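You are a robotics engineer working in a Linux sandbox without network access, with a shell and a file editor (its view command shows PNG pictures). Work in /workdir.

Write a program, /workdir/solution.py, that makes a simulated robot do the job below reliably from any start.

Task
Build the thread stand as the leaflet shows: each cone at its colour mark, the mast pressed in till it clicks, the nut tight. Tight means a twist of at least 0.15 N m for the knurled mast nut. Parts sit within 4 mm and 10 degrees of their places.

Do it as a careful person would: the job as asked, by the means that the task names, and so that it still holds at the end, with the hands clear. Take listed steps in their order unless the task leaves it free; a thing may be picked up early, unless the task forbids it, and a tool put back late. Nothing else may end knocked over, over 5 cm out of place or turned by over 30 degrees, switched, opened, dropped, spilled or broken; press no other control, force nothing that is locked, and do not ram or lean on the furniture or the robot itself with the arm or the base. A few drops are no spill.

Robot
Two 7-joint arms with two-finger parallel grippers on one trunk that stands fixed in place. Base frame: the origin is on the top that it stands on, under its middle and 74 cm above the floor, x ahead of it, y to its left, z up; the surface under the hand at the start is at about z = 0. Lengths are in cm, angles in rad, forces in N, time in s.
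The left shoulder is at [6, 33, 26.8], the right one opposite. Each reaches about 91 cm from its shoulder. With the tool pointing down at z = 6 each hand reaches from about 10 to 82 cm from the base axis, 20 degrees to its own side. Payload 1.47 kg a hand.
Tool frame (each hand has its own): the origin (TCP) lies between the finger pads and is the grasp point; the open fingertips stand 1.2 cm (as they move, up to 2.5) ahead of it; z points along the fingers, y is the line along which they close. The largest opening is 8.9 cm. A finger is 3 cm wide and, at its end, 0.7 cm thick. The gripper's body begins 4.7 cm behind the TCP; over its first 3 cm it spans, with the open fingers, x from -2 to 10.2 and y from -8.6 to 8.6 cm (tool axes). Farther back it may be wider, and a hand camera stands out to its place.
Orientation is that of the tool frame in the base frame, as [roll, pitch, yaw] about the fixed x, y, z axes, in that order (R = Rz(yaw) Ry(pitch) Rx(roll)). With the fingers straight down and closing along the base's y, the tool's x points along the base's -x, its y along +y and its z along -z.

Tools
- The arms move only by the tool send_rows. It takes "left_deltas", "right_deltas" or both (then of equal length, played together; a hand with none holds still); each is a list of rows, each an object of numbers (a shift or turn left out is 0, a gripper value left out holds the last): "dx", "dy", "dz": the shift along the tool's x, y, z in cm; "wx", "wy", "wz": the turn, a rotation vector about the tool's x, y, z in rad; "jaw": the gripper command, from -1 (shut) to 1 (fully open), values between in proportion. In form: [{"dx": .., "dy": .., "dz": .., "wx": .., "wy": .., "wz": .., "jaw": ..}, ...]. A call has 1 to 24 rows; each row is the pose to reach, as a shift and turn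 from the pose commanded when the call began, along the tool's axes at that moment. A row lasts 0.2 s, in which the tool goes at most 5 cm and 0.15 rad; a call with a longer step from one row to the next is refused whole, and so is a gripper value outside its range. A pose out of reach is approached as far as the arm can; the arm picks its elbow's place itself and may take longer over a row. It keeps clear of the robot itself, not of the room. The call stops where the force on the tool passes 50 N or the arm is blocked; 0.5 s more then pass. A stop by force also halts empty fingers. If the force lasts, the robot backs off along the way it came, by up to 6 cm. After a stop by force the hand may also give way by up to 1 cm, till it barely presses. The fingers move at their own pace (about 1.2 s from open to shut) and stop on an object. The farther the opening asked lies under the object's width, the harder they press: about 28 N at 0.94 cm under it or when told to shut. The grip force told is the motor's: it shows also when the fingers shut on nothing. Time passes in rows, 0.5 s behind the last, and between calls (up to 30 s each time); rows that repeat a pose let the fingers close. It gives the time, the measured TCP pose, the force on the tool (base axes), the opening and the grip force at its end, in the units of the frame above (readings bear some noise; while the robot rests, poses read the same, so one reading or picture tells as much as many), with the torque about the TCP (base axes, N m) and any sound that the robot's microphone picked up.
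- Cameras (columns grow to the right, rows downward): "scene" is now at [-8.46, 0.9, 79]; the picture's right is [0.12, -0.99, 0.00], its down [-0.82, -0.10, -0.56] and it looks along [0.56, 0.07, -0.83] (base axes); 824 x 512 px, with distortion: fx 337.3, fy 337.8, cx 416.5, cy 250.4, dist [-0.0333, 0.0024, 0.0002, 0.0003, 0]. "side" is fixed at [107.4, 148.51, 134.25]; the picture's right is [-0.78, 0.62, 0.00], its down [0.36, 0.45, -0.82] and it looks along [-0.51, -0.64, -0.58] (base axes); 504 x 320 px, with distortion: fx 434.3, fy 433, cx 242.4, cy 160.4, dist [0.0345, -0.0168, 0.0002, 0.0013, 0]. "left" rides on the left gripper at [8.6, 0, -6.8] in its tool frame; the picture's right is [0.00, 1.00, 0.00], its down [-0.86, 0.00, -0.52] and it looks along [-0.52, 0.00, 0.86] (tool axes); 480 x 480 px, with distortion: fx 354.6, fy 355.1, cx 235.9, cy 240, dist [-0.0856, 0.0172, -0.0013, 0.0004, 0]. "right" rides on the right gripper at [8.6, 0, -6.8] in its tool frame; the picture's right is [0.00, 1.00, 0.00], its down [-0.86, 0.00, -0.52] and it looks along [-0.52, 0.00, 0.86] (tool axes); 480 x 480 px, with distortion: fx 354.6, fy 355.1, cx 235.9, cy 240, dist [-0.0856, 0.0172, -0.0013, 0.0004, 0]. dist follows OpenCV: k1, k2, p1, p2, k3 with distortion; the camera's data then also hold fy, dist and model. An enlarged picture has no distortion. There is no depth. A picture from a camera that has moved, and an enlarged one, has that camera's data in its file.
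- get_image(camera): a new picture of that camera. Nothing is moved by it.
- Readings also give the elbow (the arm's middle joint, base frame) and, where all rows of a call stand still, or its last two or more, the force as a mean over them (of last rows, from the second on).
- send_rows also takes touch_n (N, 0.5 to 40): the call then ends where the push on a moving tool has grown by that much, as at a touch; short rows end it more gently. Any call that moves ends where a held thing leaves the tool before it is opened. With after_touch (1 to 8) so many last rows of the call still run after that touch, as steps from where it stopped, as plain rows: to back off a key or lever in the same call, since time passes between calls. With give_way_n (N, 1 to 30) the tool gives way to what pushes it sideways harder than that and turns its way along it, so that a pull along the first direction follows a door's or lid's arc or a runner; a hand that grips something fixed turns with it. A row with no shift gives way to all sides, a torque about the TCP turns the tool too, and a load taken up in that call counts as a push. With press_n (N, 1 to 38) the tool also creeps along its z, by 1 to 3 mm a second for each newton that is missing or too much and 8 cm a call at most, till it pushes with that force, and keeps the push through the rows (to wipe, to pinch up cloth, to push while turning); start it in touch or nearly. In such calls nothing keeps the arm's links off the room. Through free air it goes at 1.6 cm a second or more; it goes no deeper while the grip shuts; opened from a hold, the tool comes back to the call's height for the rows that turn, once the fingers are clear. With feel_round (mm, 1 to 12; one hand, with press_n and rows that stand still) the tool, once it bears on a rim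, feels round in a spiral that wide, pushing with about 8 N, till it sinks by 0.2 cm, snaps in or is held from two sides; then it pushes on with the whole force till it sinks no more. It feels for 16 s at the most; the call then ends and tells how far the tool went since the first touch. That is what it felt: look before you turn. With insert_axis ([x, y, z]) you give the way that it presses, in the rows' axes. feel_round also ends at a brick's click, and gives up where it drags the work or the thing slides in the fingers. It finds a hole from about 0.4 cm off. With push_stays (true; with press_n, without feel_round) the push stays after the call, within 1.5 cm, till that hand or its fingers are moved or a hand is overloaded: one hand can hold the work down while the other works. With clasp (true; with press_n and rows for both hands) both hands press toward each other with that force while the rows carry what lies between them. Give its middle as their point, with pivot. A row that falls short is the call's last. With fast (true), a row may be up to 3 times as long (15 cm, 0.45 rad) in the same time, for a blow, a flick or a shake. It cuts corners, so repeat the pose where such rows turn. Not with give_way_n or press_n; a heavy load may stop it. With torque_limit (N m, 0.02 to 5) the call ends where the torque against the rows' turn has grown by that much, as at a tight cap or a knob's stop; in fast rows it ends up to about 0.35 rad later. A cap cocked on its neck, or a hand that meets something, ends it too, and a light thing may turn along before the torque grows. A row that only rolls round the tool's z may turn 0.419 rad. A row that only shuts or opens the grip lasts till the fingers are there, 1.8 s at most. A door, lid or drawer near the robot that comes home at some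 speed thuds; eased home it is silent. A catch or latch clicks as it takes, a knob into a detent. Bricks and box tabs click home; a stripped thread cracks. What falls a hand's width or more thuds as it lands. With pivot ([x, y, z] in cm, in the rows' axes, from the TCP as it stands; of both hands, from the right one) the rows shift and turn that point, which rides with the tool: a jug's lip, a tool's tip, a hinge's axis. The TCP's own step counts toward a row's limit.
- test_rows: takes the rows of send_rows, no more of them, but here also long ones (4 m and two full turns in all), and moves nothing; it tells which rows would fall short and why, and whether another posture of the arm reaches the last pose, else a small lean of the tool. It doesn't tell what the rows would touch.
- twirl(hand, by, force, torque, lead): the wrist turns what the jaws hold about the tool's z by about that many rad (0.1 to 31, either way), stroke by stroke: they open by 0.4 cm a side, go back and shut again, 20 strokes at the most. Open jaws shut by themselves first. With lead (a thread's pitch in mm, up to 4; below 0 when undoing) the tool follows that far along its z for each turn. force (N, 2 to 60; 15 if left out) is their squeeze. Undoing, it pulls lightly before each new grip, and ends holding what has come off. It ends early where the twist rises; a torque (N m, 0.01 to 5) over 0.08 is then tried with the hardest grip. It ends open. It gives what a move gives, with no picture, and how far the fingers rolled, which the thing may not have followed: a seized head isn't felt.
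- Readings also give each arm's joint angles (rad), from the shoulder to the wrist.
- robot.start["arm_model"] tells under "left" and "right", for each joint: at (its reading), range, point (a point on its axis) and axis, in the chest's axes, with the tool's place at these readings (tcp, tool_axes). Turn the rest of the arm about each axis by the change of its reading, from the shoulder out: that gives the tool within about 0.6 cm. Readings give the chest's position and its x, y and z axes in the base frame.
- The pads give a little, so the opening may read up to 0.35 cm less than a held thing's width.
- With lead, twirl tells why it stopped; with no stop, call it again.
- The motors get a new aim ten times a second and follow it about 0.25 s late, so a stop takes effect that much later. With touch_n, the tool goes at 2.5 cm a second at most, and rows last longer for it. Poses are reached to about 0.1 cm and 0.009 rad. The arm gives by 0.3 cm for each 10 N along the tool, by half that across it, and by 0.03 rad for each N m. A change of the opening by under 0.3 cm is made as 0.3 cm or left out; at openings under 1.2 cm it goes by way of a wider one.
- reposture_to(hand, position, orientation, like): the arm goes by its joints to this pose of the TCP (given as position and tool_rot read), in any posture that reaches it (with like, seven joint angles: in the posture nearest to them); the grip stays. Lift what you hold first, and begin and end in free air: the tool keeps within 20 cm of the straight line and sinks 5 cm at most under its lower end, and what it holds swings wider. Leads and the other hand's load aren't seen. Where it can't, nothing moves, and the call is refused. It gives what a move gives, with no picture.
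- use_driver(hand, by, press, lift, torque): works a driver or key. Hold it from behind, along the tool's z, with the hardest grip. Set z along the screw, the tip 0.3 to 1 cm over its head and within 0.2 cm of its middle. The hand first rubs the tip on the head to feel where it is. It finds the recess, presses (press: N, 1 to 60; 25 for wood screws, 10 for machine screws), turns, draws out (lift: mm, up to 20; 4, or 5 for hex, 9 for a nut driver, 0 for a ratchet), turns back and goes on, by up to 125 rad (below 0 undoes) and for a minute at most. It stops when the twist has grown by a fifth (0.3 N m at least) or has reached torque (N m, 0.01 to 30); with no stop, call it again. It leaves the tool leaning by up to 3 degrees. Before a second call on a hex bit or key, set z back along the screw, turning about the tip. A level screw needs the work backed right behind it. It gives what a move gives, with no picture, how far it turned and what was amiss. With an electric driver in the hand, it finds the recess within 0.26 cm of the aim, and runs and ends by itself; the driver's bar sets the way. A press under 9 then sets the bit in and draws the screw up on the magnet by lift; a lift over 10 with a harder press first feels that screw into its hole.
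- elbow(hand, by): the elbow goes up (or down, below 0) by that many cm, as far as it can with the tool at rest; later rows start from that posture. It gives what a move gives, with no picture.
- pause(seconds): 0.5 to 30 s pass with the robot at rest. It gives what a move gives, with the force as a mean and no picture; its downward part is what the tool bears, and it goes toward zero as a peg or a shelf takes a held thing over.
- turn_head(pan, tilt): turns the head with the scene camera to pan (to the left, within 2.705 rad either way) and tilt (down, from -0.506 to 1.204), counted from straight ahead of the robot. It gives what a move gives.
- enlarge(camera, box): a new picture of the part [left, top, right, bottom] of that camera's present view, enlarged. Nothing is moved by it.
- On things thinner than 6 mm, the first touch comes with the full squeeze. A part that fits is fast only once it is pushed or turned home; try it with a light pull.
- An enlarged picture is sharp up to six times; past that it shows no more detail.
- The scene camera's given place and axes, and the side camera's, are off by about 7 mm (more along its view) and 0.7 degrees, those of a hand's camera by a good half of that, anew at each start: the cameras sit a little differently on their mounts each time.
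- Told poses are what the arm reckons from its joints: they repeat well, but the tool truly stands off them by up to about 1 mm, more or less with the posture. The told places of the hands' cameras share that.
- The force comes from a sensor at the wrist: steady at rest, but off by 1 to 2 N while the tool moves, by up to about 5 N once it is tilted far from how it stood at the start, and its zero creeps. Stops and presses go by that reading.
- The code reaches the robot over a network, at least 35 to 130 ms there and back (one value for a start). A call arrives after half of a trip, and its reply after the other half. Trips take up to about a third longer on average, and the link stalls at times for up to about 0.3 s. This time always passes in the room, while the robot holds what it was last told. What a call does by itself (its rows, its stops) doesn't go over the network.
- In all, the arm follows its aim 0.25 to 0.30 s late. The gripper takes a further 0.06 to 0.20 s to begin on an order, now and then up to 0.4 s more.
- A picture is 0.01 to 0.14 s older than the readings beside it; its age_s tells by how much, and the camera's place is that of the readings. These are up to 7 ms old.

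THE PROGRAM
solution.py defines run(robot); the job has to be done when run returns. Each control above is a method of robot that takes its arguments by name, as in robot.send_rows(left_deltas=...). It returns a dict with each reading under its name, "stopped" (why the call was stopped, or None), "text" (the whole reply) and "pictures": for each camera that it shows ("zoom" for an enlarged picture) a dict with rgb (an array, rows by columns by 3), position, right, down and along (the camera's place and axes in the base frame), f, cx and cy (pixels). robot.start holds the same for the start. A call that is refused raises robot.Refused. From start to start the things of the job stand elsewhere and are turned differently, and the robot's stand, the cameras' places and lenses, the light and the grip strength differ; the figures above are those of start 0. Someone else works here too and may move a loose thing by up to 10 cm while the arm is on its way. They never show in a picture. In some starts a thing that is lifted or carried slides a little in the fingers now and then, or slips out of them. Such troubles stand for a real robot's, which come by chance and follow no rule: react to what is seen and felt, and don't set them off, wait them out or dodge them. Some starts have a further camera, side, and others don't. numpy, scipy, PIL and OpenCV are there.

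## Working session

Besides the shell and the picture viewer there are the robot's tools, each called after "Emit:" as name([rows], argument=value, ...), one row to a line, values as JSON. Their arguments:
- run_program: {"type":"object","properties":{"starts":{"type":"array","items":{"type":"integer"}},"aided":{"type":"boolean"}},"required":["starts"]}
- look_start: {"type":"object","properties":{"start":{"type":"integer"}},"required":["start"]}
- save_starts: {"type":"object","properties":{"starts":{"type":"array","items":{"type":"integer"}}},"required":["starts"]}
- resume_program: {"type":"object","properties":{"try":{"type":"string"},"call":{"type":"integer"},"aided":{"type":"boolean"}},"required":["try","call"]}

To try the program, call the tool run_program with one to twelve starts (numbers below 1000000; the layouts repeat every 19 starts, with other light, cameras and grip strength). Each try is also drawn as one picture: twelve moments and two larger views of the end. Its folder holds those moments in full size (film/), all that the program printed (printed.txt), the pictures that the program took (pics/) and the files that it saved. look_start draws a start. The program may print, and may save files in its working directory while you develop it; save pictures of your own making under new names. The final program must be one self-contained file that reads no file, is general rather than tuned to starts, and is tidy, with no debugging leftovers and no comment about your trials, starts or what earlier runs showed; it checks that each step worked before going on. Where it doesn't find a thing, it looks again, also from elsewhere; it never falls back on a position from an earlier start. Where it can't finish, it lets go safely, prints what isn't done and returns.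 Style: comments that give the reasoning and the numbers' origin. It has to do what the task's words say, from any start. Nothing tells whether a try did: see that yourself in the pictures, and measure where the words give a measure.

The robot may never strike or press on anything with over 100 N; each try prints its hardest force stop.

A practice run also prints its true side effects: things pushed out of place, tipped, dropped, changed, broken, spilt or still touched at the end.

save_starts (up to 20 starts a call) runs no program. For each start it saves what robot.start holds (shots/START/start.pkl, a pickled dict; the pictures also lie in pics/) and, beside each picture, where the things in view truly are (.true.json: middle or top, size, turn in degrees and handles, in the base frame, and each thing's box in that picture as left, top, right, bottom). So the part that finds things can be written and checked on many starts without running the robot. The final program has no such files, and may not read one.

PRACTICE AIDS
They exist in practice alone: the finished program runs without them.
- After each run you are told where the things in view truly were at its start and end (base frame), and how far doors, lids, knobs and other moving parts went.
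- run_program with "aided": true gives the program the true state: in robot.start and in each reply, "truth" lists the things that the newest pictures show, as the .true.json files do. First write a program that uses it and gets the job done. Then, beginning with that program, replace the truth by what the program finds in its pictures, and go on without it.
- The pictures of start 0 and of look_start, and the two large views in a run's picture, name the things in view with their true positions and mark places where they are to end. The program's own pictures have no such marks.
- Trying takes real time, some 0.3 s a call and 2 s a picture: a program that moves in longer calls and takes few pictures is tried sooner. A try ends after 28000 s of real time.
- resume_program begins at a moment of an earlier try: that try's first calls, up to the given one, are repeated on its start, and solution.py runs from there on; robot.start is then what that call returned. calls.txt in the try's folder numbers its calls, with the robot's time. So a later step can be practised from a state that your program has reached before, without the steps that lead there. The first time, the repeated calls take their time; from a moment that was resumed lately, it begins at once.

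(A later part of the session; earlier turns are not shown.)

```bash
cd /workdir && cat src/a_geometry.py src/b_shapes.py src/c_vision.py
```

```text
import itertools
from collections import Counter, namedtuple
from contextlib import contextmanager, suppress
from functools import lru_cache

import cv2
import numpy as np
from numpy.linalg import inv as inverse
from scipy.ndimage import gaussian_filter1d, maximum_filter
from scipy.optimize import least_squares
from scipy.sparse.csgraph import dijkstra
from scipy.spatial.transform import Rotation

UP = np.array([0.0, 0.0, 1.0])
TAU = 2 * np.pi


# ---------------------------------------------------------------------------
# Geometry. Lengths are in cm, angles in rad, poses are 4 x 4 matrices.
# ---------------------------------------------------------------------------

def spin(axis, angle):
    """Rotation matrices about axis 0, 1 or 2, for one angle or an array."""
    angle = np.asarray(angle, float)
    i, j = (axis + 1) % 3, (axis + 2) % 3
    out = np.zeros(angle.shape + (3, 3))
    out[..., axis, axis] = 1
    out[..., i, i] = out[..., j, j] = np.cos(angle)
    out[..., j, i] = np.sin(angle)
    out[..., i, j] = -np.sin(angle)
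    return out


def pose(place=(0, 0, 0), turn=None):
    out = np.eye(4)
    out[:3, 3] = place
    if turn is not None:
        out[:3, :3] = turn
    return out


def apply(T, points):
    return np.asarray(points, float) @ T[:3, :3].T + T[:3, 3]


def undo(T, points):
    return (np.asarray(points, float) - T[:3, 3]) @ T[:3, :3]


def shifted(T, by):
    out = T.copy()
    out[..., :3, 3] += by
    return out


def twist(six):
    """The pose given by a shift and a rotation vector."""
    return pose(six[:3], cv2.Rodrigues(np.array(six[3:6], float))[0])


def about(frame, six):
    """The move given by a shift along, and a turn about, a frame's axes."""
    return frame @ twist(six) @ inverse(frame)


def untwist(T):
    return np.r_[T[:3, 3], Rotation.from_matrix(T[:3, :3]).as_rotvec()]


def unit(v):
    return v / (np.linalg.norm(v, axis=-1, keepdims=True) + 1e-12)


def angle_between(a, b):
    return float(np.arccos(np.clip(unit(a) @ unit(b), -1, 1)))


def least_turn(a, b):
    """The smallest rotation that takes direction a to direction b."""
    axis = np.cross(a, b)
    if np.linalg.norm(axis) < 1e-6:
        axis = np.cross(a, [0.6, 0.8, 0.1])
    return twist(np.r_[0, 0, 0, unit(axis) * angle_between(a, b)])[:3, :3]


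def between(A, B, share):
    return A @ twist(share * untwist(inverse(A) @ B))


# ---------------------------------------------------------------------------
# The things of the job, as tubes and boxes. One description serves to find a
# thing in a picture, to tell what hides it, and to keep the hands off it.
# ---------------------------------------------------------------------------

Tube = namedtuple("Tube", "z0 z1 r0 r1 bore")     # round the thing's z
Box = namedtuple("Box", "size centre")
AROUND = spin(2, np.arange(8) * TAU / 8)[:, 0]
EDGE_STEP = 0.22       # spacing of the points that stand for an edge


def circle(radius, centre):
    a = np.linspace(0, TAU, int(np.clip(TAU * radius / EDGE_STEP, 16, 48)), endpoint=False)
    return np.c_[centre + radius * np.c_[np.cos(a), np.sin(a), 0 * a], -np.sin(a), np.cos(a), 0 * a]


def line(p, q):
    """Points along an edge, each with the edge's direction. The ends are left
    out, where a picture blurs one edge into the next."""
    p, q = np.array(p, float), np.array(q, float)
    count = int(np.clip(np.linalg.norm(q - p) / EDGE_STEP, 2, 28))
    share = (np.arange(count)[:, None] + 1) / (count + 1)
    return np.c_[p + share * (q - p), np.tile(unit(q - p), (count, 1))]


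def rectangle(size, centre):
    c = [np.add(centre, [sx * size[0] / 2, sy * size[1] / 2, 0]) for sx, sy in ((1, 1), (-1, 1), (-1, -1), (1, -1))]
    return np.vstack([line(c[i - 1], c[i]) for i in range(4)])


class Shape:
    def __init__(self, colour="", tubes=(), boxes=(), marks=()):
        """The first tube or box has the colour; marks are further edges."""
        self.colour, self.tubes, self.boxes = colour, tubes, boxes
        edges, fill, hull = list(marks), [], []
        for b in boxes:
            signs = np.array(list(itertools.product((-1, 1), repeat=3)))
            corners = b.centre + signs * np.divide(b.size, 2)
            hull.append(corners)
            edges += [line(corners[i], corners[j]) for i, j in itertools.combinations(range(8), 2)
                      if (signs[i] != signs[j]).sum() == 1]
            ticks = [np.linspace(0.8 - side / 2, side / 2 - 0.8, min(int(side / 1.5), 7)) if side > 3 else [0]
                     for side in b.size]
            fill.append(np.array(list(itertools.product(*ticks))) + b.centre)
        for t in tubes:
            for z, r in ((t.z0, t.r0), (t.z1, t.r1)):
                edges += [circle(v, (0, 0, z)) for v in (r, t.bore) if v]
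                hull.append(circle(r, (0, 0, z))[:, :3])
            levels = np.linspace(0, 1, int(t.z1 - t.z0) // 2 + 3)[1:-1]
            fill.append(np.vstack([(t.z0 + share * (t.z1 - t.z0)) * UP + 0.75 * (t.r0 + share * (t.r1 - t.r0)) * AROUND
                                   for share in levels]))
        self.fixed_edges = np.vstack(edges)
        self.hull = np.vstack(hull or [self.fixed_edges[:, :3]])
        self.middle = (self.hull.min(0) + self.hull.max(0)) / 2
        self.radius = np.linalg.norm(self.hull - self.middle, axis=1).max()
        self.core = (fill + [self.hull])[0]       # points that show the colour from any side
        flanks = [np.linspace(t.r0 * out + t.z0 * UP, t.r1 * out + t.z1 * UP, 9) for t in tubes for out in AROUND]
        points = np.vstack([self.hull, self.fixed_edges[:, :3], *flanks])
        self.points = points[np.unique(np.round(points / 0.7), axis=0, return_index=True)[1]]

    def distance(self, points):
        """Signed distance of points, given in the shape's frame."""
        x, y, z = points[..., 0], points[..., 1], points[..., 2]
        best = np.full(z.shape, np.inf)
        r = np.hypot(x, y) if self.tubes else None
        for t in self.tubes:
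            side = r - np.interp(z, (t.z0, t.z1), (t.r0, t.r1))
            if t.bore:
                side = np.maximum(side, t.bore - r)
            end = np.maximum(t.z0 - z, z - t.z1)
            best = np.minimum(best, np.where((side > 0) & (end > 0), np.hypot(side, end), np.maximum(side, end)))
        for b in self.boxes:
            dx, dy, dz = (abs(v - c) - s / 2 for v, c, s in zip((x, y, z), b.centre, b.size))
            outside = np.sqrt(np.maximum(dx, 0) ** 2 + np.maximum(dy, 0) ** 2 + np.maximum(dz, 0) ** 2)
            best = np.minimum(best, outside + np.minimum(np.maximum(np.maximum(dx, dy), dz), 0))
        return best

    def hides(self, points, eye, margin):
        """Which points lie behind the shape, swollen by margin, for this eye."""
        rays = unit(eye - points)
        nearest = ((self.middle - points) * rays).sum(1)
        miss = np.linalg.norm(points + nearest[:, None] * rays - self.middle, axis=1)
        half = np.sqrt(np.maximum((self.radius + abs(margin)) ** 2 - miss ** 2, 0))
        at, end = np.maximum(nearest - half, 0.03), nearest + half
        hidden, going = np.zeros(len(points), bool), np.flatnonzero((half > 0) & (end > 0))
        while len(going):
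            gap = self.distance(points[going] + at[going, None] * rays[going]) - margin
            hidden[going] = gap < 0
            at[going] += np.maximum(gap, 0.1)
            going = going[(gap >= 0) & (at[going] < end[going])]
        return hidden

    def edges(self, eye):
        """The edges and outlines that an eye sees, in the shape's frame."""
        edges = [self.fixed_edges]
        for t in self.tubes:
            # A tube's outline runs where the line of sight grazes its flank.
            graze = (t.r0 + (t.r1 - t.r0) / (t.z1 - t.z0) * (eye[2] - t.z0)) / (np.hypot(*eye[:2]) + 1e-9)
            if abs(graze) < 0.95 and t.z1 - t.z0 > 0.5:
                for a in np.arctan2(eye[1], eye[0]) + np.arccos(graze) * np.array([1, -1]):
                    out = np.array([np.cos(a), np.sin(a), 0])
                    edges.append(line(t.r0 * out + t.z0 * UP, t.r1 * out + t.z1 * UP))
        edges = np.vstack(edges)
        edges = edges[self.distance(edges[:, :3]) > -0.01]
        return edges[~self.hides(edges[:, :3], eye, -0.012)]


# All sizes were measured in enlarged pictures taken from several sides. Each
# part's frame has its origin in the middle of the face that goes down in the
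# finished stand, and its x along the stand.
BASE_TOP, SOCKET_TOP, BOARD_TOP, REST_TOP = 2.1, 3.5, 1.2, 2.4
ROW_Y = 0.5                    # the holes and the socket lie off the base's middle
STATIONS = (-11.0, -4.7, 4.7, 11.0)
MARK_Y = -3.4
CONE_COLOURS = ("red", "yellow", "teal", "pink")
FELT = (28.5, 24.5)            # the lining of a board
CUP_PLACES = [(-11.0, y, BOARD_TOP) for y in (-9.6, -3.2, 3.2, 9.6)]      # in a board's frame
REST_PLACES = [(8.7, y, BOARD_TOP) for y in (-6.5, 6.5)]

SHAPES = {
    "base": Shape("slate", boxes=[Box((29, 9, 1.8), (0, 0, 1.2)), Box((3.22, 2.42, 1.4), (0, ROW_Y, 2.8))],
                  marks=[circle(0.86, (x, ROW_Y, BASE_TOP + 0.03)) for x in STATIONS]
                  + [rectangle((3.2, 1.4), (x, MARK_Y, BASE_TOP + 0.05)) for x in STATIONS]
                  + [rectangle((2.14, 1.34), (0, ROW_Y, SOCKET_TOP))]),
    "pin": Shape("steel", [Tube(0.06, 8.94, 0.5, 0.5, 0)], marks=[circle(0.38, (0, 0, 0)), circle(0.38, (0, 0, 9))]),
    "saucer": Shape("white", [Tube(0, 0.25, 2.6, 2.37, 0.55), Tube(0.03, 1.2, 2.6, 2.6, 2.37)]),
    "holder": Shape("black", [Tube(0, 3.4, 1.2, 0.85, 0.55)]),
    **{colour: Shape(colour, [Tube(0.72, 7.5, 2.15, 1.56, 0), Tube(0, 0.3, 2.15, 2.15, 1.3),
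                              Tube(7.5, 8.2, 0.89, 0.89, 0.6)]) for colour in CONE_COLOURS},
    "mast": Shape("grey", [Tube(17.5, 18.75, 0.3, 0.3, 0)],
                  [Box((1.8, 1.0, 16.5), (0, 0, 8.25)), Box((1.2, 0.8, 1.0), (0, 0, 17.0))]),
    "guide": Shape("slate", boxes=[Box((24.4, 1.8, 0.6), (0, 0, 0.3)), Box((2.8, 2.2, 1.0), (0, 0, 0.5))],
                   marks=[circle(0.62, (x, 0, 0.72)) for x in STATIONS] + [rectangle((1.28, 0.88), (0, 0, 1.0))]),
    "nut": Shape("brass", [Tube(0.8, 2.0, 1.28, 1.28, 0.29), Tube(0, 0.5, 0.78, 0.78, 0.29),
                           Tube(0.48, 0.82, 0.72, 1.25, 0.29)]),
    "board": Shape("felt", boxes=[Box((30, 26, BOARD_TOP), (0, 0, BOARD_TOP / 2))],
                   marks=[rectangle(FELT, (0, 0, BOARD_TOP))]),
    "cup": Shape("brown", [Tube(0, 1.6, 1.1, 1.1, 0.58)]),
    "rest": Shape("brown", boxes=[Box((9.6, 0.95, 1.2), (0, 0, 0.6))]),
    # The outline that the wide open fingers show their own camera, in the tool frame.
    "fingers": Shape(marks=[line(np.multiply(p, (1, side, 1)), np.multiply(q, (1, side, 1))) for side in (1, -1)
                            for p, q in (((-1.1, 4.44, 1.06), (1.1, 4.44, 1.06)),
                                         ((-1.42, 4.44, 0.6), (-1.42, 4.44, -1.4)),
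                                         ((1.6, 5.15, 0.7), (1.6, 5.15, -0.5)),
                                         ((1.49, 4.6, 1.09), (1.49, 5.2, 1.09)))]),
    # An A3 sheet on a card. Its frame has x across the sheet and z up along it.
    "leaflet": Shape(boxes=[Box((42, 0.4, 29.7), (0, 0, 14.85))]),
}


class Thing:
    def __init__(self, kind, place, shape=None):
        self.kind, self.pose, self.shape = kind, place, shape or SHAPES[kind]

    @property
    def name(self):
        return self.kind + " cone" * (self.kind in CONE_COLOURS)

    @property
    def middle(self):
        return apply(self.pose, self.shape.middle)

    @property
    def axis(self):
        return self.pose[:3, 2]

    def at(self, place):
        return Thing(self.kind, place, self.shape)

    def distance(self, points):
        return self.shape.distance(undo(self.pose, points))


# ---------------------------------------------------------------------------
# Pictures: projecting the shapes, scoring a guess, and fitting it to edges.
# ---------------------------------------------------------------------------

# Ranges of log(red / green), log(blue / green) and log(green), each less the
# bare table's, which takes out a camera's colour cast and brightness. They
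# hold nineteen in twenty of the values measured on the parts.
COLOURS = {
    "white": ((-0.14, -0.08), (0.17, 0.26), (-0.15, 0.6)),
    "grey": ((-0.22, -0.10), (0.21, 0.40), (-0.75, 0.1)),
    "steel": ((-0.16, -0.07), (0.15, 0.32), (-0.6, 0.7)),
    "slate": ((-0.18, -0.04), (0.15, 0.35), (-1.25, -0.5)),
    "black": ((-0.16, -0.03), (0.12, 0.32), (-2.5, -0.95)),
    "wood": ((-0.025, 0.04), (-0.07, 0.04), (-0.6, 0.3)),
    "felt": ((-0.09, -0.035), (0.06, 0.16), (-0.5, 0.1)),
    "brown": ((0.08, 0.17), (-0.14, 0.0), (-0.75, -0.1)),
    "brass": ((-0.08, 0.22), (-0.9, -0.2), (-1.7, 0.6)),
    "red": ((0.40, 1.2), (0.15, 0.5), (-1.7, -0.3)),
    "yellow": ((0.03, 0.2), (-1.1, -0.26), (-0.85, 0.3)),
    "teal": ((-1.3, -0.33), (0.1, 0.32), (-1.2, 0.1)),
    "pink": ((0.12, 0.34), (0.27, 0.52), (-0.9, 0.25)),
}
TABLE = ((24.0, 69.0), (-73.0, 73.0))       # the part of the top that lies before the leaflet


def table_grid(step):
    return np.stack(np.meshgrid(*(np.arange(*span, step) for span in TABLE), 0), -1).reshape(-1, 3)


def sample(image, pixels):
    """Bilinear values of an image at an array of (column, row) places."""
    flat = pixels.reshape(-1, 2).astype(np.float32)
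    padded = np.resize(flat, (-(-len(flat) // 1024), 1024, 2))
    values = cv2.remap(image, padded, None, cv2.INTER_LINEAR, borderMode=cv2.BORDER_REPLICATE)
    return values.reshape((-1,) + image.shape[2:])[:len(flat)].reshape(pixels.shape[:-1] + image.shape[2:])


class View:
    """One picture with its camera. mount is that camera's error of place and
    turn; the array is shared, so a better calibration mends earlier views."""

    def __init__(self, picture, mount, blockers=(), balls=None):
        self.rgb = np.asarray(picture["rgb"], np.float32)
        u, _, vt = np.linalg.svd(np.array([picture["right"], picture["down"], picture["along"]], float).T)
        self.told = pose(picture["position"], u @ vt)
        self.focal = np.array([picture["f"], picture.get("fy", picture["f"])], float)
        # cx and cy count from a pixel's corner, OpenCV from its middle.
        self.centre = np.array([picture["cx"], picture["cy"]], float) - 0.5
        self.dist = np.array(picture.get("dist", np.zeros(5)), float)
        self.mount, self.blockers, self.balls = mount, list(blockers), balls
        self.fields, self.tints, self.liked = {}, None, (None, None)

    @property
    def eye(self):
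        return self.told @ twist(self.mount)

    def project(self, points, eye=None):
        p = undo(self.eye if eye is None else eye, points)
        xy = p[..., :2] / np.maximum(p[..., 2:], 1e-3)
        if self.dist.any():
            k1, k2, p1, p2, k3 = self.dist
            x, y = xy[..., 0], xy[..., 1]
            r = np.minimum(x * x + y * y, 2.5)
            gain = 1 + r * (k1 + r * (k2 + r * k3))
            xy = np.stack([x * gain + 2 * p1 * x * y + p2 * (r + 2 * x * x),
                           y * gain + 2 * p2 * x * y + p1 * (r + 2 * y * y)], -1)
        return xy * self.focal + self.centre

    def ground(self, pixels, height):
        """Where the rays through these pixels meet the level at that height."""
        K = np.array([[self.focal[0], 0, self.centre[0]], [0, self.focal[1], self.centre[1]], [0, 0, 1]])
        xy = cv2.undistortPoints(np.array(pixels, float).reshape(-1, 1, 2), K, self.dist).reshape(-1, 2)
        eye = self.eye
        rays = np.c_[xy, np.ones(len(xy))] @ eye[:3, :3].T
        return eye[:3, 3] + rays * ((height - eye[2, 3]) / np.minimum(rays[:, 2], -1e-3))[:, None]

    def scale(self, point):
        """Pixels for each cm at this point."""
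        return self.focal[0] / max(undo(self.eye, point)[2], 1.0)

    def inside(self, pixels, border=4):
        return (pixels >= border).all(-1) & (pixels < np.array(self.rgb.shape[1::-1]) - border).all(-1)

    def shows(self, points, others=()):
        """Which points lie in the picture, clear of the robot and of others."""
        eye = self.eye[:3, 3]
        seen = self.inside(self.project(points))
        for thing in (*self.blockers, *others):
            seen[seen] = ~thing.shape.hides(undo(thing.pose, points[seen]), undo(thing.pose, eye), 0.06)
        if self.balls is not None and seen.any():
            rays, to_balls = unit(points[seen] - eye), self.balls[:, :3] - eye
            along = rays @ to_balls.T
            crossed = (to_balls ** 2).sum(1) - along ** 2 < self.balls[:, 3] ** 2
            nearer = along < np.linalg.norm(points[seen] - eye, axis=1)[:, None]
            seen[seen] = ~(crossed & nearer & (along > 0)).any(1)
        return seen

    def edges(self, thing, others=()):
        """The thing's edge points that this picture can show, in its frame."""
        edges = thing.shape.edges(undo(thing.pose, self.eye[:3, 3]))
        return edges[self.shows(apply(thing.pose, edges[:, :3]), others)]

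    def outline(self, place, edges):
        """Pixels of edge points, and the unit normals of the edges there."""
        at = self.project(apply(place, edges[:, :3]))
        way = unit(self.project(apply(place, edges[:, :3] + 0.01 * edges[:, 3:])) - at)
        return at, np.c_[-way[:, 1], way[:, 0]]

    def likeness(self, colour):
        """For each pixel, from 0 to 1, how well it has that colour."""
        if self.tints is None:
            level = np.log(cv2.GaussianBlur(self.rgb, (0, 0), 1.0) + 10)
            tints = np.stack([level[..., 0] - level[..., 1], level[..., 2] - level[..., 1], level[..., 1]], -1)
            places = table_grid(1.5)
            places = places[self.shows(places)]
            top = sample(tints, self.project(places)) if len(places) > 20 else tints[::9, ::9].reshape(-1, 3)
            # Bare wood is the warmest wide area; only small parts are warmer.
            order = np.argsort(top[:, 0] - top[:, 1])
            self.tints = tints - np.median(top[order[int(0.65 * len(top)):int(0.92 * len(top))]], 0)
        if self.liked[0] != colour:
            low, high = np.array(COLOURS[colour], np.float32).T
            off = np.maximum(np.maximum(low - self.tints, self.tints - high), 0) / np.float32([0.025, 0.035, 0.15])
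            self.liked = colour, np.exp(-(off ** 2).sum(2))
        return self.liked[1]

    def field(self, spread):
        """The direction of the edges at each pixel, as a doubled angle so that
        light on dark and dark on light count alike. Its length nears 1 where
        the brightness steps by well over 5 %, whatever the light."""
        spread = 0.7 * 1.4 ** round(np.log(max(spread, 0.7) / 0.7) / np.log(1.4))
        if spread not in self.fields:
            level = cv2.GaussianBlur(np.log(self.rgb + 20), (0, 0), 0.8)
            gx, gy = (cv2.Sobel(level, -1, dx, 1 - dx, scale=0.125) for dx in (1, 0))
            parts = np.stack([(gx * gx - gy * gy).mean(2), (2 * gx * gy).mean(2), (gx * gx + gy * gy).mean(2)], -1)
            parts = cv2.GaussianBlur(parts, (0, 0), spread)
            self.fields[spread] = parts[..., :2] / (parts[..., 2:] + 0.012 ** 2 / max(spread, 1.0))
        return self.fields[spread]

    def agreement(self, at, normals, spread):
        """For each edge point, from -1 to 1: does an edge run that way there?"""
        doubled = np.stack([normals[..., 0] ** 2 - normals[..., 1] ** 2, 2 * normals[..., 0] * normals[..., 1]], -1)
        return (sample(self.field(spread), at) * doubled).sum(-1) * self.inside(at, 1)

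    def nearest_edges(self, at, normals, reach):
        """Search across each edge point for the strongest step within reach
        pixels. Gives the places found and a weight for each, 0 for none."""
        steps = np.arange(-reach - 3, reach + 3.01, 0.5)
        across = at[:, None] + steps[:, None] * normals[:, None]
        way = np.c_[normals[:, 1], -normals[:, 0]][:, None]
        profile = sum(sample(self.rgb, across + k * way) for k in (-2.0, -0.7, 0.7, 2.0)) / 4
        slope = np.linalg.norm(gaussian_filter1d(profile, 1.4, axis=1, order=1), axis=2)
        contrast = slope / (profile.mean(2) + 20)
        peak = (slope[:, 1:-1] > slope[:, :-2]) & (slope[:, 1:-1] >= slope[:, 2:]) & (abs(steps[1:-1]) <= reach)
        merit = peak * np.sqrt(contrast[:, 1:-1]) * np.exp(-(steps[1:-1] / reach) ** 2)
        rows, i = np.arange(len(at)), merit.argmax(1) + 1
        before, top, after = slope[rows, i - 1], slope[rows, i], slope[rows, i + 1]
        offset = steps[i] + np.clip(0.25 * (before - after) / (before - 2 * top + after - 1e-9), -0.25, 0.25)
        weight = np.clip((contrast[rows, i] - 0.008) / 0.03, 0, 1) * (merit.max(1) > 0)
        return at + offset[:, None] * normals, weight


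def support(thing, views, others=()):
    """How well the pictures' edges bear a guess out, from 0 for none to 1, and
    the share of its edges that the best picture shows."""
    values, share = [], 0.0
    for view in views:
        every = thing.shape.edges(undo(thing.pose, view.eye[:3, 3]))
        edges = every[view.shows(apply(thing.pose, every[:, :3]), others)]
        share = max(share, len(edges) / max(len(every), 1))
        if len(edges):
            values.append(view.agreement(*view.outline(thing.pose, edges), 0.03 * view.scale(thing.middle)))
    return (float(np.concatenate(values).mean()) if values else 0.0), share


def best_shift(sightings, reach, axes=np.eye(3)[:2]):
    """The common shift, by up to reach along two axes, that lays the things'
    edges best on the pictures, and how well they agree then. sightings are
    (view, thing, others). This takes a guess near enough for fit_edges."""
    total, scale = np.zeros(3), sightings[0][0].scale(sightings[0][1].middle)
    while True:
        step = max(reach / 14, 0.03, 0.7 / scale)
        ticks = np.arange(-reach, reach + step / 2, step)
        shifts = total + np.stack(np.meshgrid(ticks, ticks), -1).reshape(-1, 2) @ axes
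        agreed = []
        for view, thing, others in sightings:
            edges = view.edges(thing.at(shifted(thing.pose, total)), others)
            if len(edges) >= 8:
                edges = edges[::len(edges) // 250 + 1]
                at = view.project(apply(thing.pose, edges[:, :3]) + shifts[:, None])
                spread = 0.6 * step * view.scale(thing.middle)
                agreed.append(view.agreement(at, view.outline(thing.pose, edges)[1], spread))
        if not agreed:
            return total, 0.0
        score = np.hstack(agreed).mean(1)
        total, reach = shifts[score.argmax()], 2.5 * step
        if step <= max(0.05, 1 / scale):
            return total, score.max()


def slide(thing, view, reach, others=()):
    """The thing shifted over the table to where it fits the picture best."""
    return thing.at(shifted(thing.pose, best_shift([(view, thing, others)], reach)[0]))


def fit_edges(sightings, place, sigma, reaches, start=None):
    """Least squares over parameters x, each with its prior spread in sigma.
    sightings are (view, thing, others); place(x, k) gives the k-th sighting's
    eye and the thing's pose. Each round pairs the edge points anew with what
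    the picture has within that round's reach (cm)."""
    sigma = np.asarray(sigma, float)
    free = np.flatnonzero(sigma > 0)
    x = np.zeros(len(sigma)) if start is None else start.copy()
    for reach in reaches:
        pairs = []
        for k, (view, thing, others) in enumerate(sightings):
            eye, where = place(x, k)
            # A changed eye is put on the thing, so that the view can stay as it is.
            seen = thing.at(view.eye @ inverse(eye) @ where)
            edges = view.edges(seen, others)
            if len(edges):
                at, normals = view.outline(seen.pose, edges)
                found, weight = view.nearest_edges(at, normals, max(2.0, reach * view.scale(seen.middle)))
                pairs.append((k, view, edges[:, :3], found, normals, weight))
        if not pairs:
            break

        def misses(x):
            out = []
            for k, view, points, found, normals, _ in pairs:
                eye, where = place(x, k)
                out.append(((view.project(apply(where, points), eye) - found) * normals).sum(1))
            return np.concatenate(out)

        miss, weight = misses(x), np.concatenate([p[-1] for p in pairs])
        if (weight > 0).sum() < 6:
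            break
        J = np.stack([(misses(x + 1e-4 * np.eye(len(x))[i]) - miss) / 1e-4 for i in free], 1)
        prior, step = 1 / sigma[free] ** 2, np.zeros(len(free))
        for _ in range(8):
            left = miss + J @ step
            spread = max(0.4, 1.5 * np.median(abs(left[weight > 0])))
            # Neighbouring points err together, so about eight count as one.
            w = weight / (spread ** 2 + left ** 2) / 8
            step = np.linalg.solve(J.T @ (w[:, None] * J) + np.diag(prior), -J.T @ (w * miss) - prior * x[free])
        x[free] += step
    return x


def refine(thing, views, sigma, others=(), reaches=(0.15, 0.1, 0.06, 0.05), axes=None):
    """The thing fitted to the pictures. sigma tells how far it may shift along,
    and turn about, the axes (the base frame's, if none are given)."""
    frame, eyes = pose(thing.middle, axes), [view.eye for view in views]
    x = fit_edges([(view, thing, others) for view in views],
                  lambda x, k: (eyes[k], about(frame, x) @ thing.pose), sigma, reaches)
    return thing.at(about(frame, x) @ thing.pose)
```

```bash
cd /workdir && cat src/d_arm.py src/f_find.py
```

```text
# ---------------------------------------------------------------------------
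# The arm and the gripper as the planner sees them.
# ---------------------------------------------------------------------------

# The links of robot.start["arm_model"] with all joints at zero, where the axes
# are z, y, z, y, z, y, z: shoulder to elbow, elbow to wrist, wrist to TCP.
UPPER_ARM = np.array([5.25, 0.0, 29.3])
FOREARM = np.array([-7.75, 0.0, 34.25])
HAND = np.array([-7.6, 0.0, 24.68])
STRETCHED = np.arctan2(UPPER_ARM[0], UPPER_ARM[2]) - np.arctan2(FOREARM[0], FOREARM[2])
FULL_OPENING = 8.88
DOWN = np.diag([-1.0, 1.0, -1.0])

# Balls (x, y, z, radius) that cover the right arm's links in the scene camera's
# pictures, by the number of joints that turn them, from the shoulder, elbow or
# wrist. The left arm is its mirror image.
LINK_BALLS = {
    2: [(0, 0, 0, 5.5), (0, 7.5, 0, 5), (1, 7, 6, 5.8), (1.5, 6.5, 12, 6.2), (1.5, 0, 12, 6), (1, 0, 18, 5.5)],
    3: [(1, 0, 23, 5), (5.25, 0, 29.3, 5.5)],
    4: [(0, -7, 0, 5), (-7.75, -6, 1, 5), (-7.75, 0, 3, 5), (-7.75, 0, 9, 4.7), (-7.75, 0, 15, 4.7)],
    5: [(0, 0, -14, 4.5), (0, -3, -10, 4), (0, -6.5, -6, 3.7), (0, -6.5, 0, 4)],
    6: [(0, 0, 0, 4.5), (-4, 0, 0, 4.5), (-7.6, 0, -0.5, 4.2), (-7.6, 0, 3.5, 4.2),
        (-4, 0, 3, 4), (-7.6, 0, 7.5, 4.2)],
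}
# The open gripper with its camera in a few balls, for keeping it off the robot.
ROUGH_GRIPPER = np.array([(0, 0, -16, 4.9), (0, 0, -9.5, 5.6), (0, 5, -5, 3.8), (0, -5, -5, 3.8), (0, 3.3, 0, 3.3),
                          (0, -3.3, 0, 3.3), (9.3, 0, -8.2, 2.3), (6, 0, -10.5, 2)])


def carried(tools, balls):
    """Balls given in the tool frame, at one tool pose or at an array of them."""
    places = balls[:, :3] @ np.swapaxes(tools[..., :3, :3], -1, -2) + tools[..., None, :3, 3]
    return np.concatenate([places, np.broadcast_to(balls[:, 3:], places.shape[:-1] + (1,))], -1)


def specks(thing):
    """A thing's surface as balls of no size."""
    return np.c_[apply(thing.pose, thing.shape.points), np.zeros(len(thing.shape.points))]


def gaps(balls, things, floor=0.0):
    """For each ball, its gap to the table and the things; exact up to 4 cm."""
    gap = balls[..., 2] - balls[..., 3] - floor
    flat = balls.reshape(-1, 4)
    low, high = (flat[:, :3] - flat[:, 3:]).min(0), (flat[:, :3] + flat[:, 3:]).max(0)
    for thing in things:
        hull = apply(thing.pose, thing.shape.hull)
        lower, upper = hull.min(0) - 4, hull.max(0) + 4
        if (lower < high).all() and (upper > low).all():
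            near = ((balls[..., :3] + balls[..., 3:] > lower) & (balls[..., :3] - balls[..., 3:] < upper)).all(-1)
            gap[near] = np.minimum(gap[near], thing.distance(balls[near][:, :3]) - balls[near][:, 3])
    return gap


def gaps_between(a, b):
    """For each of the balls a, its gap to the nearest of the balls b."""
    spans = np.linalg.norm(a[..., :, None, :3] - b[..., None, :, :3], axis=-1)
    return (spans - a[..., :, None, 3] - b[..., None, :, 3]).min(-1)


def finger_reach(opening):
    """How far the fingertips stand ahead of the TCP. Each finger swings on a
    5.5 cm link, which gives the stated 1.2 cm when open and 2.5 cm at most."""
    sideways = 3.55 - (FULL_OPENING - opening) / 2
    return np.sqrt(5.5 ** 2 - sideways ** 2) - 3.0


def gripper_balls(opening):
    """Balls (x, y, z, radius) in the tool frame that fill the gripper, as
    measured in pictures of one hand from the other."""
    half, tip = opening / 2, finger_reach(opening)
    side = [(x, half + 0.35, tip - back, 0.36)
            for x in np.linspace(-1.25, 1.25, 6) for back in np.linspace(0.35, 3.85, 8)]
    side += [(x, half + 0.9, tip - back, 0.5)
             for x in (-0.35, 0.35) for back in np.linspace(1.3, 3.7, 4)]
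    side += [(x, half + 1.1, tip - 4.6, 0.8) for x in (-0.8, 0, 0.8)]
    for share in np.linspace(0.2, 1, 5):
        side.append((0, half + 1.2 + 2.4 * share, tip - 4.4 - 3.2 * share, 0.95))
        side += [(x, (half + 1.1) * (1 - share) + 2 * share, (tip - 4.6) * (1 - share) - 7.5 * share, 0.8)
                 for x in (-0.8, 0.8)]
    side += [(x, y, -5.6, 1.0) for x in (-1.3, 0, 1.3) for y in (0.5, 1.7, 2.9, 4.1)]
    side += [(0, y, z, r) for z, r in ((-7.5, 2.7), (-10, 3.2), (-12.5, 3.6)) for y in (0.9, 5.3 - r)]
    middle = [(0, 0, -16, 4.9), (9.3, 0, -8.2, 2.1), (7.2, 0, -9.7, 1.0), (5.3, 0, -11, 1.0)]
    side = np.array(side)
    return np.vstack([side, side * [1, -1, 1, 1], middle])


class ArmModel:
    """Kinematics of one arm. Joint angles are as the robot reads them."""

    def __init__(self, start, name):
        model = start["arm_model"][name]
        self.shoulder = np.add(model["point"][0], start["chest position"])
        self.limits = np.array(model["range"])
        # The left arm counts its joints about z the other way round.
        self.signs = np.where(np.arange(7) % 2, 1.0, np.sign(model["axis"][0][2]))

    def strain(self, joints):
        """How ill a posture suits fine work: joints near their ends, the arm
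        nearly straight, the wrist straight or folded, the elbow swung out."""
        q = np.atleast_2d(joints)
        spare = np.minimum(q - self.limits[:, 0], self.limits[:, 1] - q)
        cost = 25 * (np.maximum(0.45 - spare, 0) ** 2).sum(1) + 8 * np.maximum(1.05 - q[:, 3], 0) ** 2
        cost += 8 * np.maximum(0.45 - abs(q[:, 5]), 0) ** 2 + 3 * np.maximum(abs(q[:, 5] - 0.7) - 1.5, 0) ** 2
        cost += 0.15 * q[:, 2] ** 2 + 0.05 * q[:, 4] ** 2 + 0.3 * np.maximum(abs(q[:, 0]) - 1.3, 0) ** 2
        return np.where((spare.min(1) > 0.1) & (q[:, 3] > STRETCHED + 0.2), cost, np.inf)

    def links(self, joints):
        """For rows of joint angles: the tool poses and the links' balls."""
        q = np.atleast_2d(joints) * self.signs
        turn, origin, balls = np.eye(3), np.tile(self.shoulder, (len(q), 1)), []
        for i in range(7):
            if i == 3:
                origin = origin + turn @ UPPER_ARM
            elif i == 4:
                origin = origin + turn @ FOREARM
            elif i == 6:
                origin = origin + turn @ HAND
            turn = turn @ spin(1 if i % 2 else 2, q[:, i])
            for x, y, z, radius in LINK_BALLS.get(i + 1, ()):
                balls.append(np.c_[origin + turn @ np.array([x, y * self.signs[0], z]), np.full(len(q), radius)])
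        tools = np.tile(np.eye(4), (len(q), 1, 1))
        tools[:, :3, :3], tools[:, :3, 3] = turn @ spin(2, np.pi), origin
        return tools, np.stack(balls, 1)

    def tool(self, joints):
        return self.links(joints)[0][0]

    def raised(self, joints, by):
        """The nearest posture that has the tool so much higher, if there is one."""
        found = self.postures(shifted(self.tool(joints), by * UP))
        return min(found, key=lambda q: np.linalg.norm(q - joints), default=joints)

    def postures(self, tool):
        """All postures that reach a tool pose, one family for each angle of the
        last joint. That angle fixes the wrist, its distance from the shoulder
        fixes the elbow's bend, and the elbow has to swing round to where the
        fifth axis is square to the sixth."""
        q7 = np.linspace(*self.limits[6], 141)
        R6 = tool[:3, :3] @ spin(2, np.pi - q7)
        wrist = tool[:3, 3] - R6 @ HAND - self.shoulder
        a, b = np.linalg.norm(UPPER_ARM), np.linalg.norm(FOREARM)
        bend = ((wrist ** 2).sum(1) - a * a - b * b) / (2 * a * b)
        q4 = STRETCHED + np.arccos(np.clip(bend, -1, 1))
        span = UPPER_ARM + spin(1, q4) @ FOREARM
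        slope = np.arctan2(span[:, 0], span[:, 2])
        along, sixth = unit(wrist), R6[:, :, 1]
        shared = (along * sixth).sum(1)
        across = sixth - shared[:, None] * along
        swing = -shared / np.tan(q4 - slope) / (np.linalg.norm(across, axis=1) + 1e-9)
        ok = np.tile((abs(bend) < 1) & (abs(swing) < 1), 2)
        swing = np.clip(swing, -1, 1)[:, None]
        across = unit(across)
        aside = np.sqrt(1 - swing ** 2) * np.cross(along, across)
        out = np.vstack([swing * across + aside, swing * across - aside])[ok]
        along, slope, q4, q7, R6 = (np.concatenate([v, v])[ok] for v in (along, slope, q4, q7, R6))
        R3 = np.stack([out, np.cross(along, out), along], -1) @ spin(1, -slope)
        rest = (R3 @ spin(1, q4)).transpose(0, 2, 1) @ R6
        q5, q6 = np.arctan2(-rest[:, 0, 1], rest[:, 1, 1]), np.arctan2(-rest[:, 2, 0], rest[:, 2, 2])
        q6 = np.where(q6 < -np.pi / 2 - 0.5, q6 + TAU, q6)
        found = [np.c_[np.arctan2(s * R3[:, 1, 2], s * R3[:, 0, 2]), s * np.arccos(np.clip(R3[:, 2, 2], -1, 1)),
                       np.arctan2(s * R3[:, 2, 1], -s * R3[:, 2, 0]), q4, q5, q6, q7] for s in (1, -1)]
        q = np.vstack(found) * self.signs
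        return q[((q > self.limits[:, 0]) & (q < self.limits[:, 1])).all(1)]


# ---------------------------------------------------------------------------
# Finding things without knowing where they are.
# ---------------------------------------------------------------------------

BEARERS = ("board", "base", "rest")       # what a loose part may lie on
SURE = 0.5             # edge support of a right fit is 0.5 to 0.9, of a wrong one under 0.42


def lies(kind):
    """The turns in which a thing of this kind can come to rest."""
    def headings(count, whole=TAU):
        return spin(2, np.arange(count) * whole / count)

    upright, over, on_side = np.eye(3)[None], spin(0, [np.pi]), spin(0, np.pi / 2)
    if kind == "base":
        return headings(90)
    if kind == "mast":
        return np.concatenate([headings(72) @ on_side, headings(72) @ spin(1, np.pi / 2)])
    if kind == "guide":
        return np.concatenate([headings(48, np.pi), headings(48, np.pi) @ over, headings(96) @ on_side])
    if kind == "saucer":         # it may hang over a board's edge
        return np.concatenate([upright, over, headings(8) @ spin(0, 0.33), headings(8) @ spin(0, 2.8)])
    if kind == "pin":
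        return np.concatenate([upright, headings(24, np.pi) @ on_side])
    if kind == "nut":
        return np.concatenate([upright, over, headings(16) @ on_side, headings(8) @ spin(0, 0.8)])
    return np.concatenate([upright, over, headings(20) @ spin(0, 1.65), headings(20) @ spin(0, 1.42)])


def ground_height(places, known, inset=0.0):
    """The height of the table, or of what lies flat on it, at these places."""
    height = np.zeros(places.shape[:-1])
    for thing in known:
        if thing.kind in BEARERS:
            own, (size, centre) = undo(thing.pose, places), thing.shape.boxes[0]
            inside = (abs(own[..., :2]) < np.divide(size[:2], 2) - inset).all(-1)
            height = np.maximum(height, inside * (thing.pose[2, 3] + centre[2] + size[2] / 2))
    return height


def settled(thing, known):
    """The thing laid exactly on what bears it: pictures tell a height to 2 mm
    only, and a lean to 3 degrees."""
    middle, turn = thing.middle, thing.pose[:3, :3]
    # A round part can stand on its ends; a square one also lie on its sides.
    own = max(turn.T if thing.shape.boxes else turn.T[2:], key=lambda axis: abs(axis[2]))
    level = least_turn(own, UP * np.copysign(1, own[2])) @ turn
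    change = abs((thing.shape.hull - thing.shape.middle) @ (level - turn)[2]).max()
    if abs(own[2]) > np.cos(0.05) or (thing.shape.boxes and change < 0.35):
        turn = level
    place = pose(middle - turn @ thing.shape.middle, turn)
    points = apply(place, np.vstack([thing.shape.points, thing.shape.hull, thing.shape.fixed_edges[:, :3]]))
    gap = (points[:, 2] - ground_height(points, known, 0.15)).min()
    return thing.at(shifted(place, -gap * UP)) if abs(gap) < 0.45 else thing


def near(thing, things, gap=14.0):
    """The others that may hide part of a thing or touch it."""
    return [other for other in things if other is not thing and other.kind != "leaflet"
            and np.linalg.norm(other.middle - thing.middle) < gap + other.shape.radius + thing.shape.radius / 2]


def hiders(thing, things):
    return [other for other in near(thing, things) if other.kind not in ("board", "rest")]


def colouring(thing, views, others=()):
    """The share of a thing that has its colour in the pictures."""
    core = apply(thing.pose, thing.shape.core)
    values = [sample(view.likeness(thing.shape.colour), view.project(core[seen]))
              for view in views for seen in [view.shows(core, others)] if seen.any()]
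    return float(np.concatenate(values).mean()) if values else 0.0


def evidence(thing, views, others):
    """For choosing between two fits at one place. It counts the edges that are
    borne out, since a saucer taken for upside down explains fewer, but as well."""
    return sum((support(thing, [view], others)[0] - 0.4) * len(view.edges(thing, others)) for view in views)


def search(kind, views, known, count=1, around=None):
    """Up to count things of a kind that are not known yet, anywhere or within
    a circle (x, y, radius). Colour tells where to try, each lie of the shape is
    laid down there, and the edges decide."""
    shape, turns, known = SHAPES[kind], lies(kind), list(known)
    step = max(0.35, shape.radius / 16)
    seeds = table_grid(step)
    if around is not None:
        seeds = seeds[np.linalg.norm(seeds[:, :2] - around[:2], axis=1) < around[2]]
    seeds[:, 2] = ground_height(seeds, known) + 1.0
    solid = [thing for thing in known if thing.kind not in BEARERS]
    inside, hits, masks = [], [], []
    for view in views:
        mask, scale = view.likeness(shape.colour), view.scale(view.ground(view.centre, 0)[0])
        inside.append(view.inside(view.project(seeds)))
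        hits.append(inside[-1] & (sample(maximum_filter(mask, int(1.6 * scale) + 1), view.project(seeds)) > 0.6))
        # A patch much wider than the thing is something else.
        width = int(scale * (6 + 2 * np.median(np.ptp(shape.hull, axis=0))))
        masks.append(mask * (1 - 0.7 * cv2.blur(mask, (width, width))))

    # Places where many of the pictures have the colour nearby.
    seeds = seeds[np.sum(hits, 0) >= np.maximum(0.4 * np.sum(inside, 0), 1)]
    if len(seeds):
        seeds = seeds[gaps(np.c_[seeds, np.zeros(len(seeds))], known, -np.inf) > 0.2]
    shown = np.array([view.shows(seeds, solid) for view in views])
    seeds, shown = seeds[shown.any(0)], shown[:, shown.any(0)]
    if not len(seeds):
        return []

    middles, colour = np.tile(seeds, (len(turns), 1, 1)), np.zeros((len(turns), len(seeds)))
    for i, turn in enumerate(turns):
        feet = (shape.points - shape.middle) @ turn.T
        feet = feet[feet[:, 2] < feet[:, 2].min() + 1.5]
        feet = feet[np.argsort(feet[:, 2])[::len(feet) // 40 + 1]]
        middles[i, :, 2] = (ground_height(seeds[:, None] + 0.8 * feet, known) - feet[:, 2]).max(1)
        core = middles[i, :, None] + (shape.core - shape.middle) @ turn.T
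        for view, mask, seen in zip(views, masks, shown):
            if seen.any():
                colour[i, seen] += sample(mask, view.project(core[seen])).mean(1)
    colour /= shown.sum(0)
    # Tried last are places that only one picture shows, and those on the base,
    # which has some parts' colours.
    on_base = abs(seeds[:, 2] - 1 - BASE_TOP) < 0.2
    priority, need = (1 - 0.5 / shown.sum(0)) * (1 - 0.5 * on_base), SURE + 0.2 + 0.15 * on_base

    found = []
    for _ in range(count + 14):
        best = ((colour.max(0) > 0.2) * colour.max(0) * priority).argmax()
        if len(found) == count or colour[:, best].max() <= 0.2:
            break
        close = np.linalg.norm(seeds[:, :2] - seeds[best, :2], axis=1) < 1.3 + 0.2 * shape.radius
        here = [view for view in views if view.inside(view.project(seeds[close])).any()]
        guesses = []
        for i in np.argsort(-colour[:, close].max(1))[:45]:
            some = np.flatnonzero(close)[np.argsort(-colour[i, close])[:25]]
            guess = Thing(kind, pose(middles[i, some[0]] - turns[i] @ shape.middle, turns[i]))
            shifts, score = middles[i, some] - guess.middle, 0.5 * colour[i, some]
            for view in here:
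                edges = shape.edges(undo(guess.pose, view.eye[:3, 3]))
                edges = edges[::len(edges) // 80 + 1]
                at = view.project(apply(guess.pose, edges[:, :3]) + shifts[:, None])
                spread = 0.4 * step * view.scale(guess.middle)
                score += view.agreement(at, view.outline(guess.pose, edges)[1], spread).mean(1) / len(here)
            guesses.append((score.max(), guess.at(shifted(guess.pose, shifts[score.argmax()]))))
        colour[:, close] = 0
        fits = []
        for _, guess in sorted(guesses, key=lambda pair: -pair[0])[:5]:
            others = hiders(guess, known)
            sigma = [1, 1, 0, 0, 0, 0.05] if kind == "base" else [0.5, 0.5, 0.3, 0.15, 0.15, 0.15]
            fit = refine(guess, here, sigma, others, step * np.array([1.2, 0.8, 0.5, 0.3]))
            edges, colours = support(fit, here, others)[0], colouring(fit, here, others)
            if edges < 0.22 and not fits:
                break
            # It has to rest on something, and can't share its place with another thing.
            if (edges + 0.3 * colours > need[best] and abs(gaps(specks(fit), near(fit, known)).min()) < 0.6
                    and all(np.linalg.norm(fit.middle - other.middle) > 1 for other in others)):
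                fits.append(fit)
        if fits:
            thing = max(fits, key=lambda fit: evidence(fit, here, hiders(fit, known)))
            found.append(thing)
            known.append(thing)
            colour[:, np.linalg.norm(seeds[:, :2] - thing.middle[:2], axis=1) < 0.7 * shape.radius] = 0
    return found


def find_leaflet(view):
    """The leaflet leans back by 30 degrees before the robot, facing the work."""
    guesses = [slide(Thing("leaflet", pose((27, 0, 0.3), spin(2, np.pi / 2 + yaw) @ spin(0, -0.53))), view, 9)
               for yaw in np.arange(-0.24, 0.25, 0.02)]
    best = refine(max(guesses, key=lambda guess: support(guess, [view])[0]), [view], [1, 1, 0, 0, 0, 0.03],
                  reaches=(0.6, 0.4, 0.3))
    return best if support(best, [view])[0] > 0.3 else None


def find_board(views, side):
    """The board on the left (side 1) or right (-1). Its frame barely shows
    against the table, so it is found by the rim of its felt, in a plan of the
    table drawn from the pictures."""
    cell = 0.2
    places = np.stack(np.meshgrid(np.arange(*TABLE[0], cell), side * np.arange(-8, TABLE[1][1], cell), BOARD_TOP), -1)
    flat, felt, count = places.reshape(-1, 3), 0, 1e-3
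    for view in views:
        seen = view.inside(view.project(flat))
        # What stands on the rim is neither felt nor wood, and so counts for nothing.
        felt = felt + seen * sample(view.likeness("felt") - view.likeness("wood"), view.project(flat))
        count = count + seen
    plan = (felt / count).reshape(places.shape[:2]).astype(np.float32)
    around = np.stack(np.meshgrid(cell * np.arange(-100, 101), side * cell * np.arange(-100, 101), 0), -1)[:, :, 0]
    guesses = []
    for turn in spin(2, np.arange(-0.8, 0.8, 0.025)):
        beyond = (abs(around @ turn)[..., :2] - np.divide(FELT, 2)).max(-1)
        rims = [-beyond * np.exp(-(beyond / width) ** 2) for width in (0.5, 2.5)]
        pattern = sum(rim / abs(rim).sum() for rim in rims) + 0.3 * (beyond < 0) / (beyond < 0).sum()
        score = cv2.filter2D(plan, -1, pattern.astype(np.float32), borderType=cv2.BORDER_CONSTANT)
        guesses.append((score.max(), Thing("board", pose(flat[score.argmax()] * [1, 1, 0], turn))))
    score, board = max(guesses, key=lambda guess: guess[0])
    return refine(board, views, [0.2, 0.2, 0, 0, 0, 0.02], reaches=(0.25, 0.2, 0.15)) if score > 0.8 else None


def furnishings(board, views):
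    """The four pin cups or the two rests that stand on a board."""
    sets = [[Thing(kind, board.pose @ pose(turn=spin(2, half)) @ pose(place)) for place in places]
            for kind, places in (("cup", CUP_PLACES), ("rest", REST_PLACES)) for half in (0, np.pi)]
    return max(sets, key=lambda things: np.mean([colouring(t, views) + support(t, views)[0] for t in things]))


def calibrate(sightings, mount_sigma, thing_sigma=np.zeros(6), anchors=()):
    """Find the error of a camera's mount from things of known shape. Each
    sighting is a view, a thing, and the pose in which the view seems to show
    it. The things may move together by thing_sigma; that move is given back.
    anchors are further views, each with a thing whose place is certain."""
    mount, sigma = sightings[0][0].mount, np.r_[mount_sigma, thing_sigma] + 1e-6
    frame = pose(sightings[0][1].middle)
    pixels = [view.project(apply(seeming, thing.shape.hull)) for view, thing, seeming in sightings]
    pairs = [sighting[:2] for sighting in sightings] + list(anchors)

    def place(x, k):
        view, thing = pairs[k]
        return view.told @ twist(x[:6]), about(frame, x[6:] * (k < len(sightings))) @ thing.pose

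    def misses(x):
        off = [view.project(apply(where, thing.shape.hull), eye) - pixels[k]
               for k, (view, thing, _) in enumerate(sightings) for eye, where in [place(x, k)]]
        return np.r_[np.ravel(np.vstack(off)) / 3, x / sigma]

    x = least_squares(misses, np.zeros(12), x_scale=sigma, loss="soft_l1").x
    x = fit_edges([(view, thing, ()) for view, thing in pairs], place, sigma, (0.35, 0.25, 0.15, 0.1, 0.08, 0.08), x)
    mount[:] = x[:6]
    return about(frame, x[6:])


def sight(thing, view):
    """The sighting of a thing by a camera that may still be 2 cm off, or None."""
    seen = refine(slide(thing, view, 3.0), [view], [0.5, 0.5, 0.5, 0.02, 0.02, 0.03], (), (0.5, 0.3, 0.15))
    edges, share = support(seen, [view])
    return (view, thing, seen.pose) if edges > SURE and share > 0.4 else None
```

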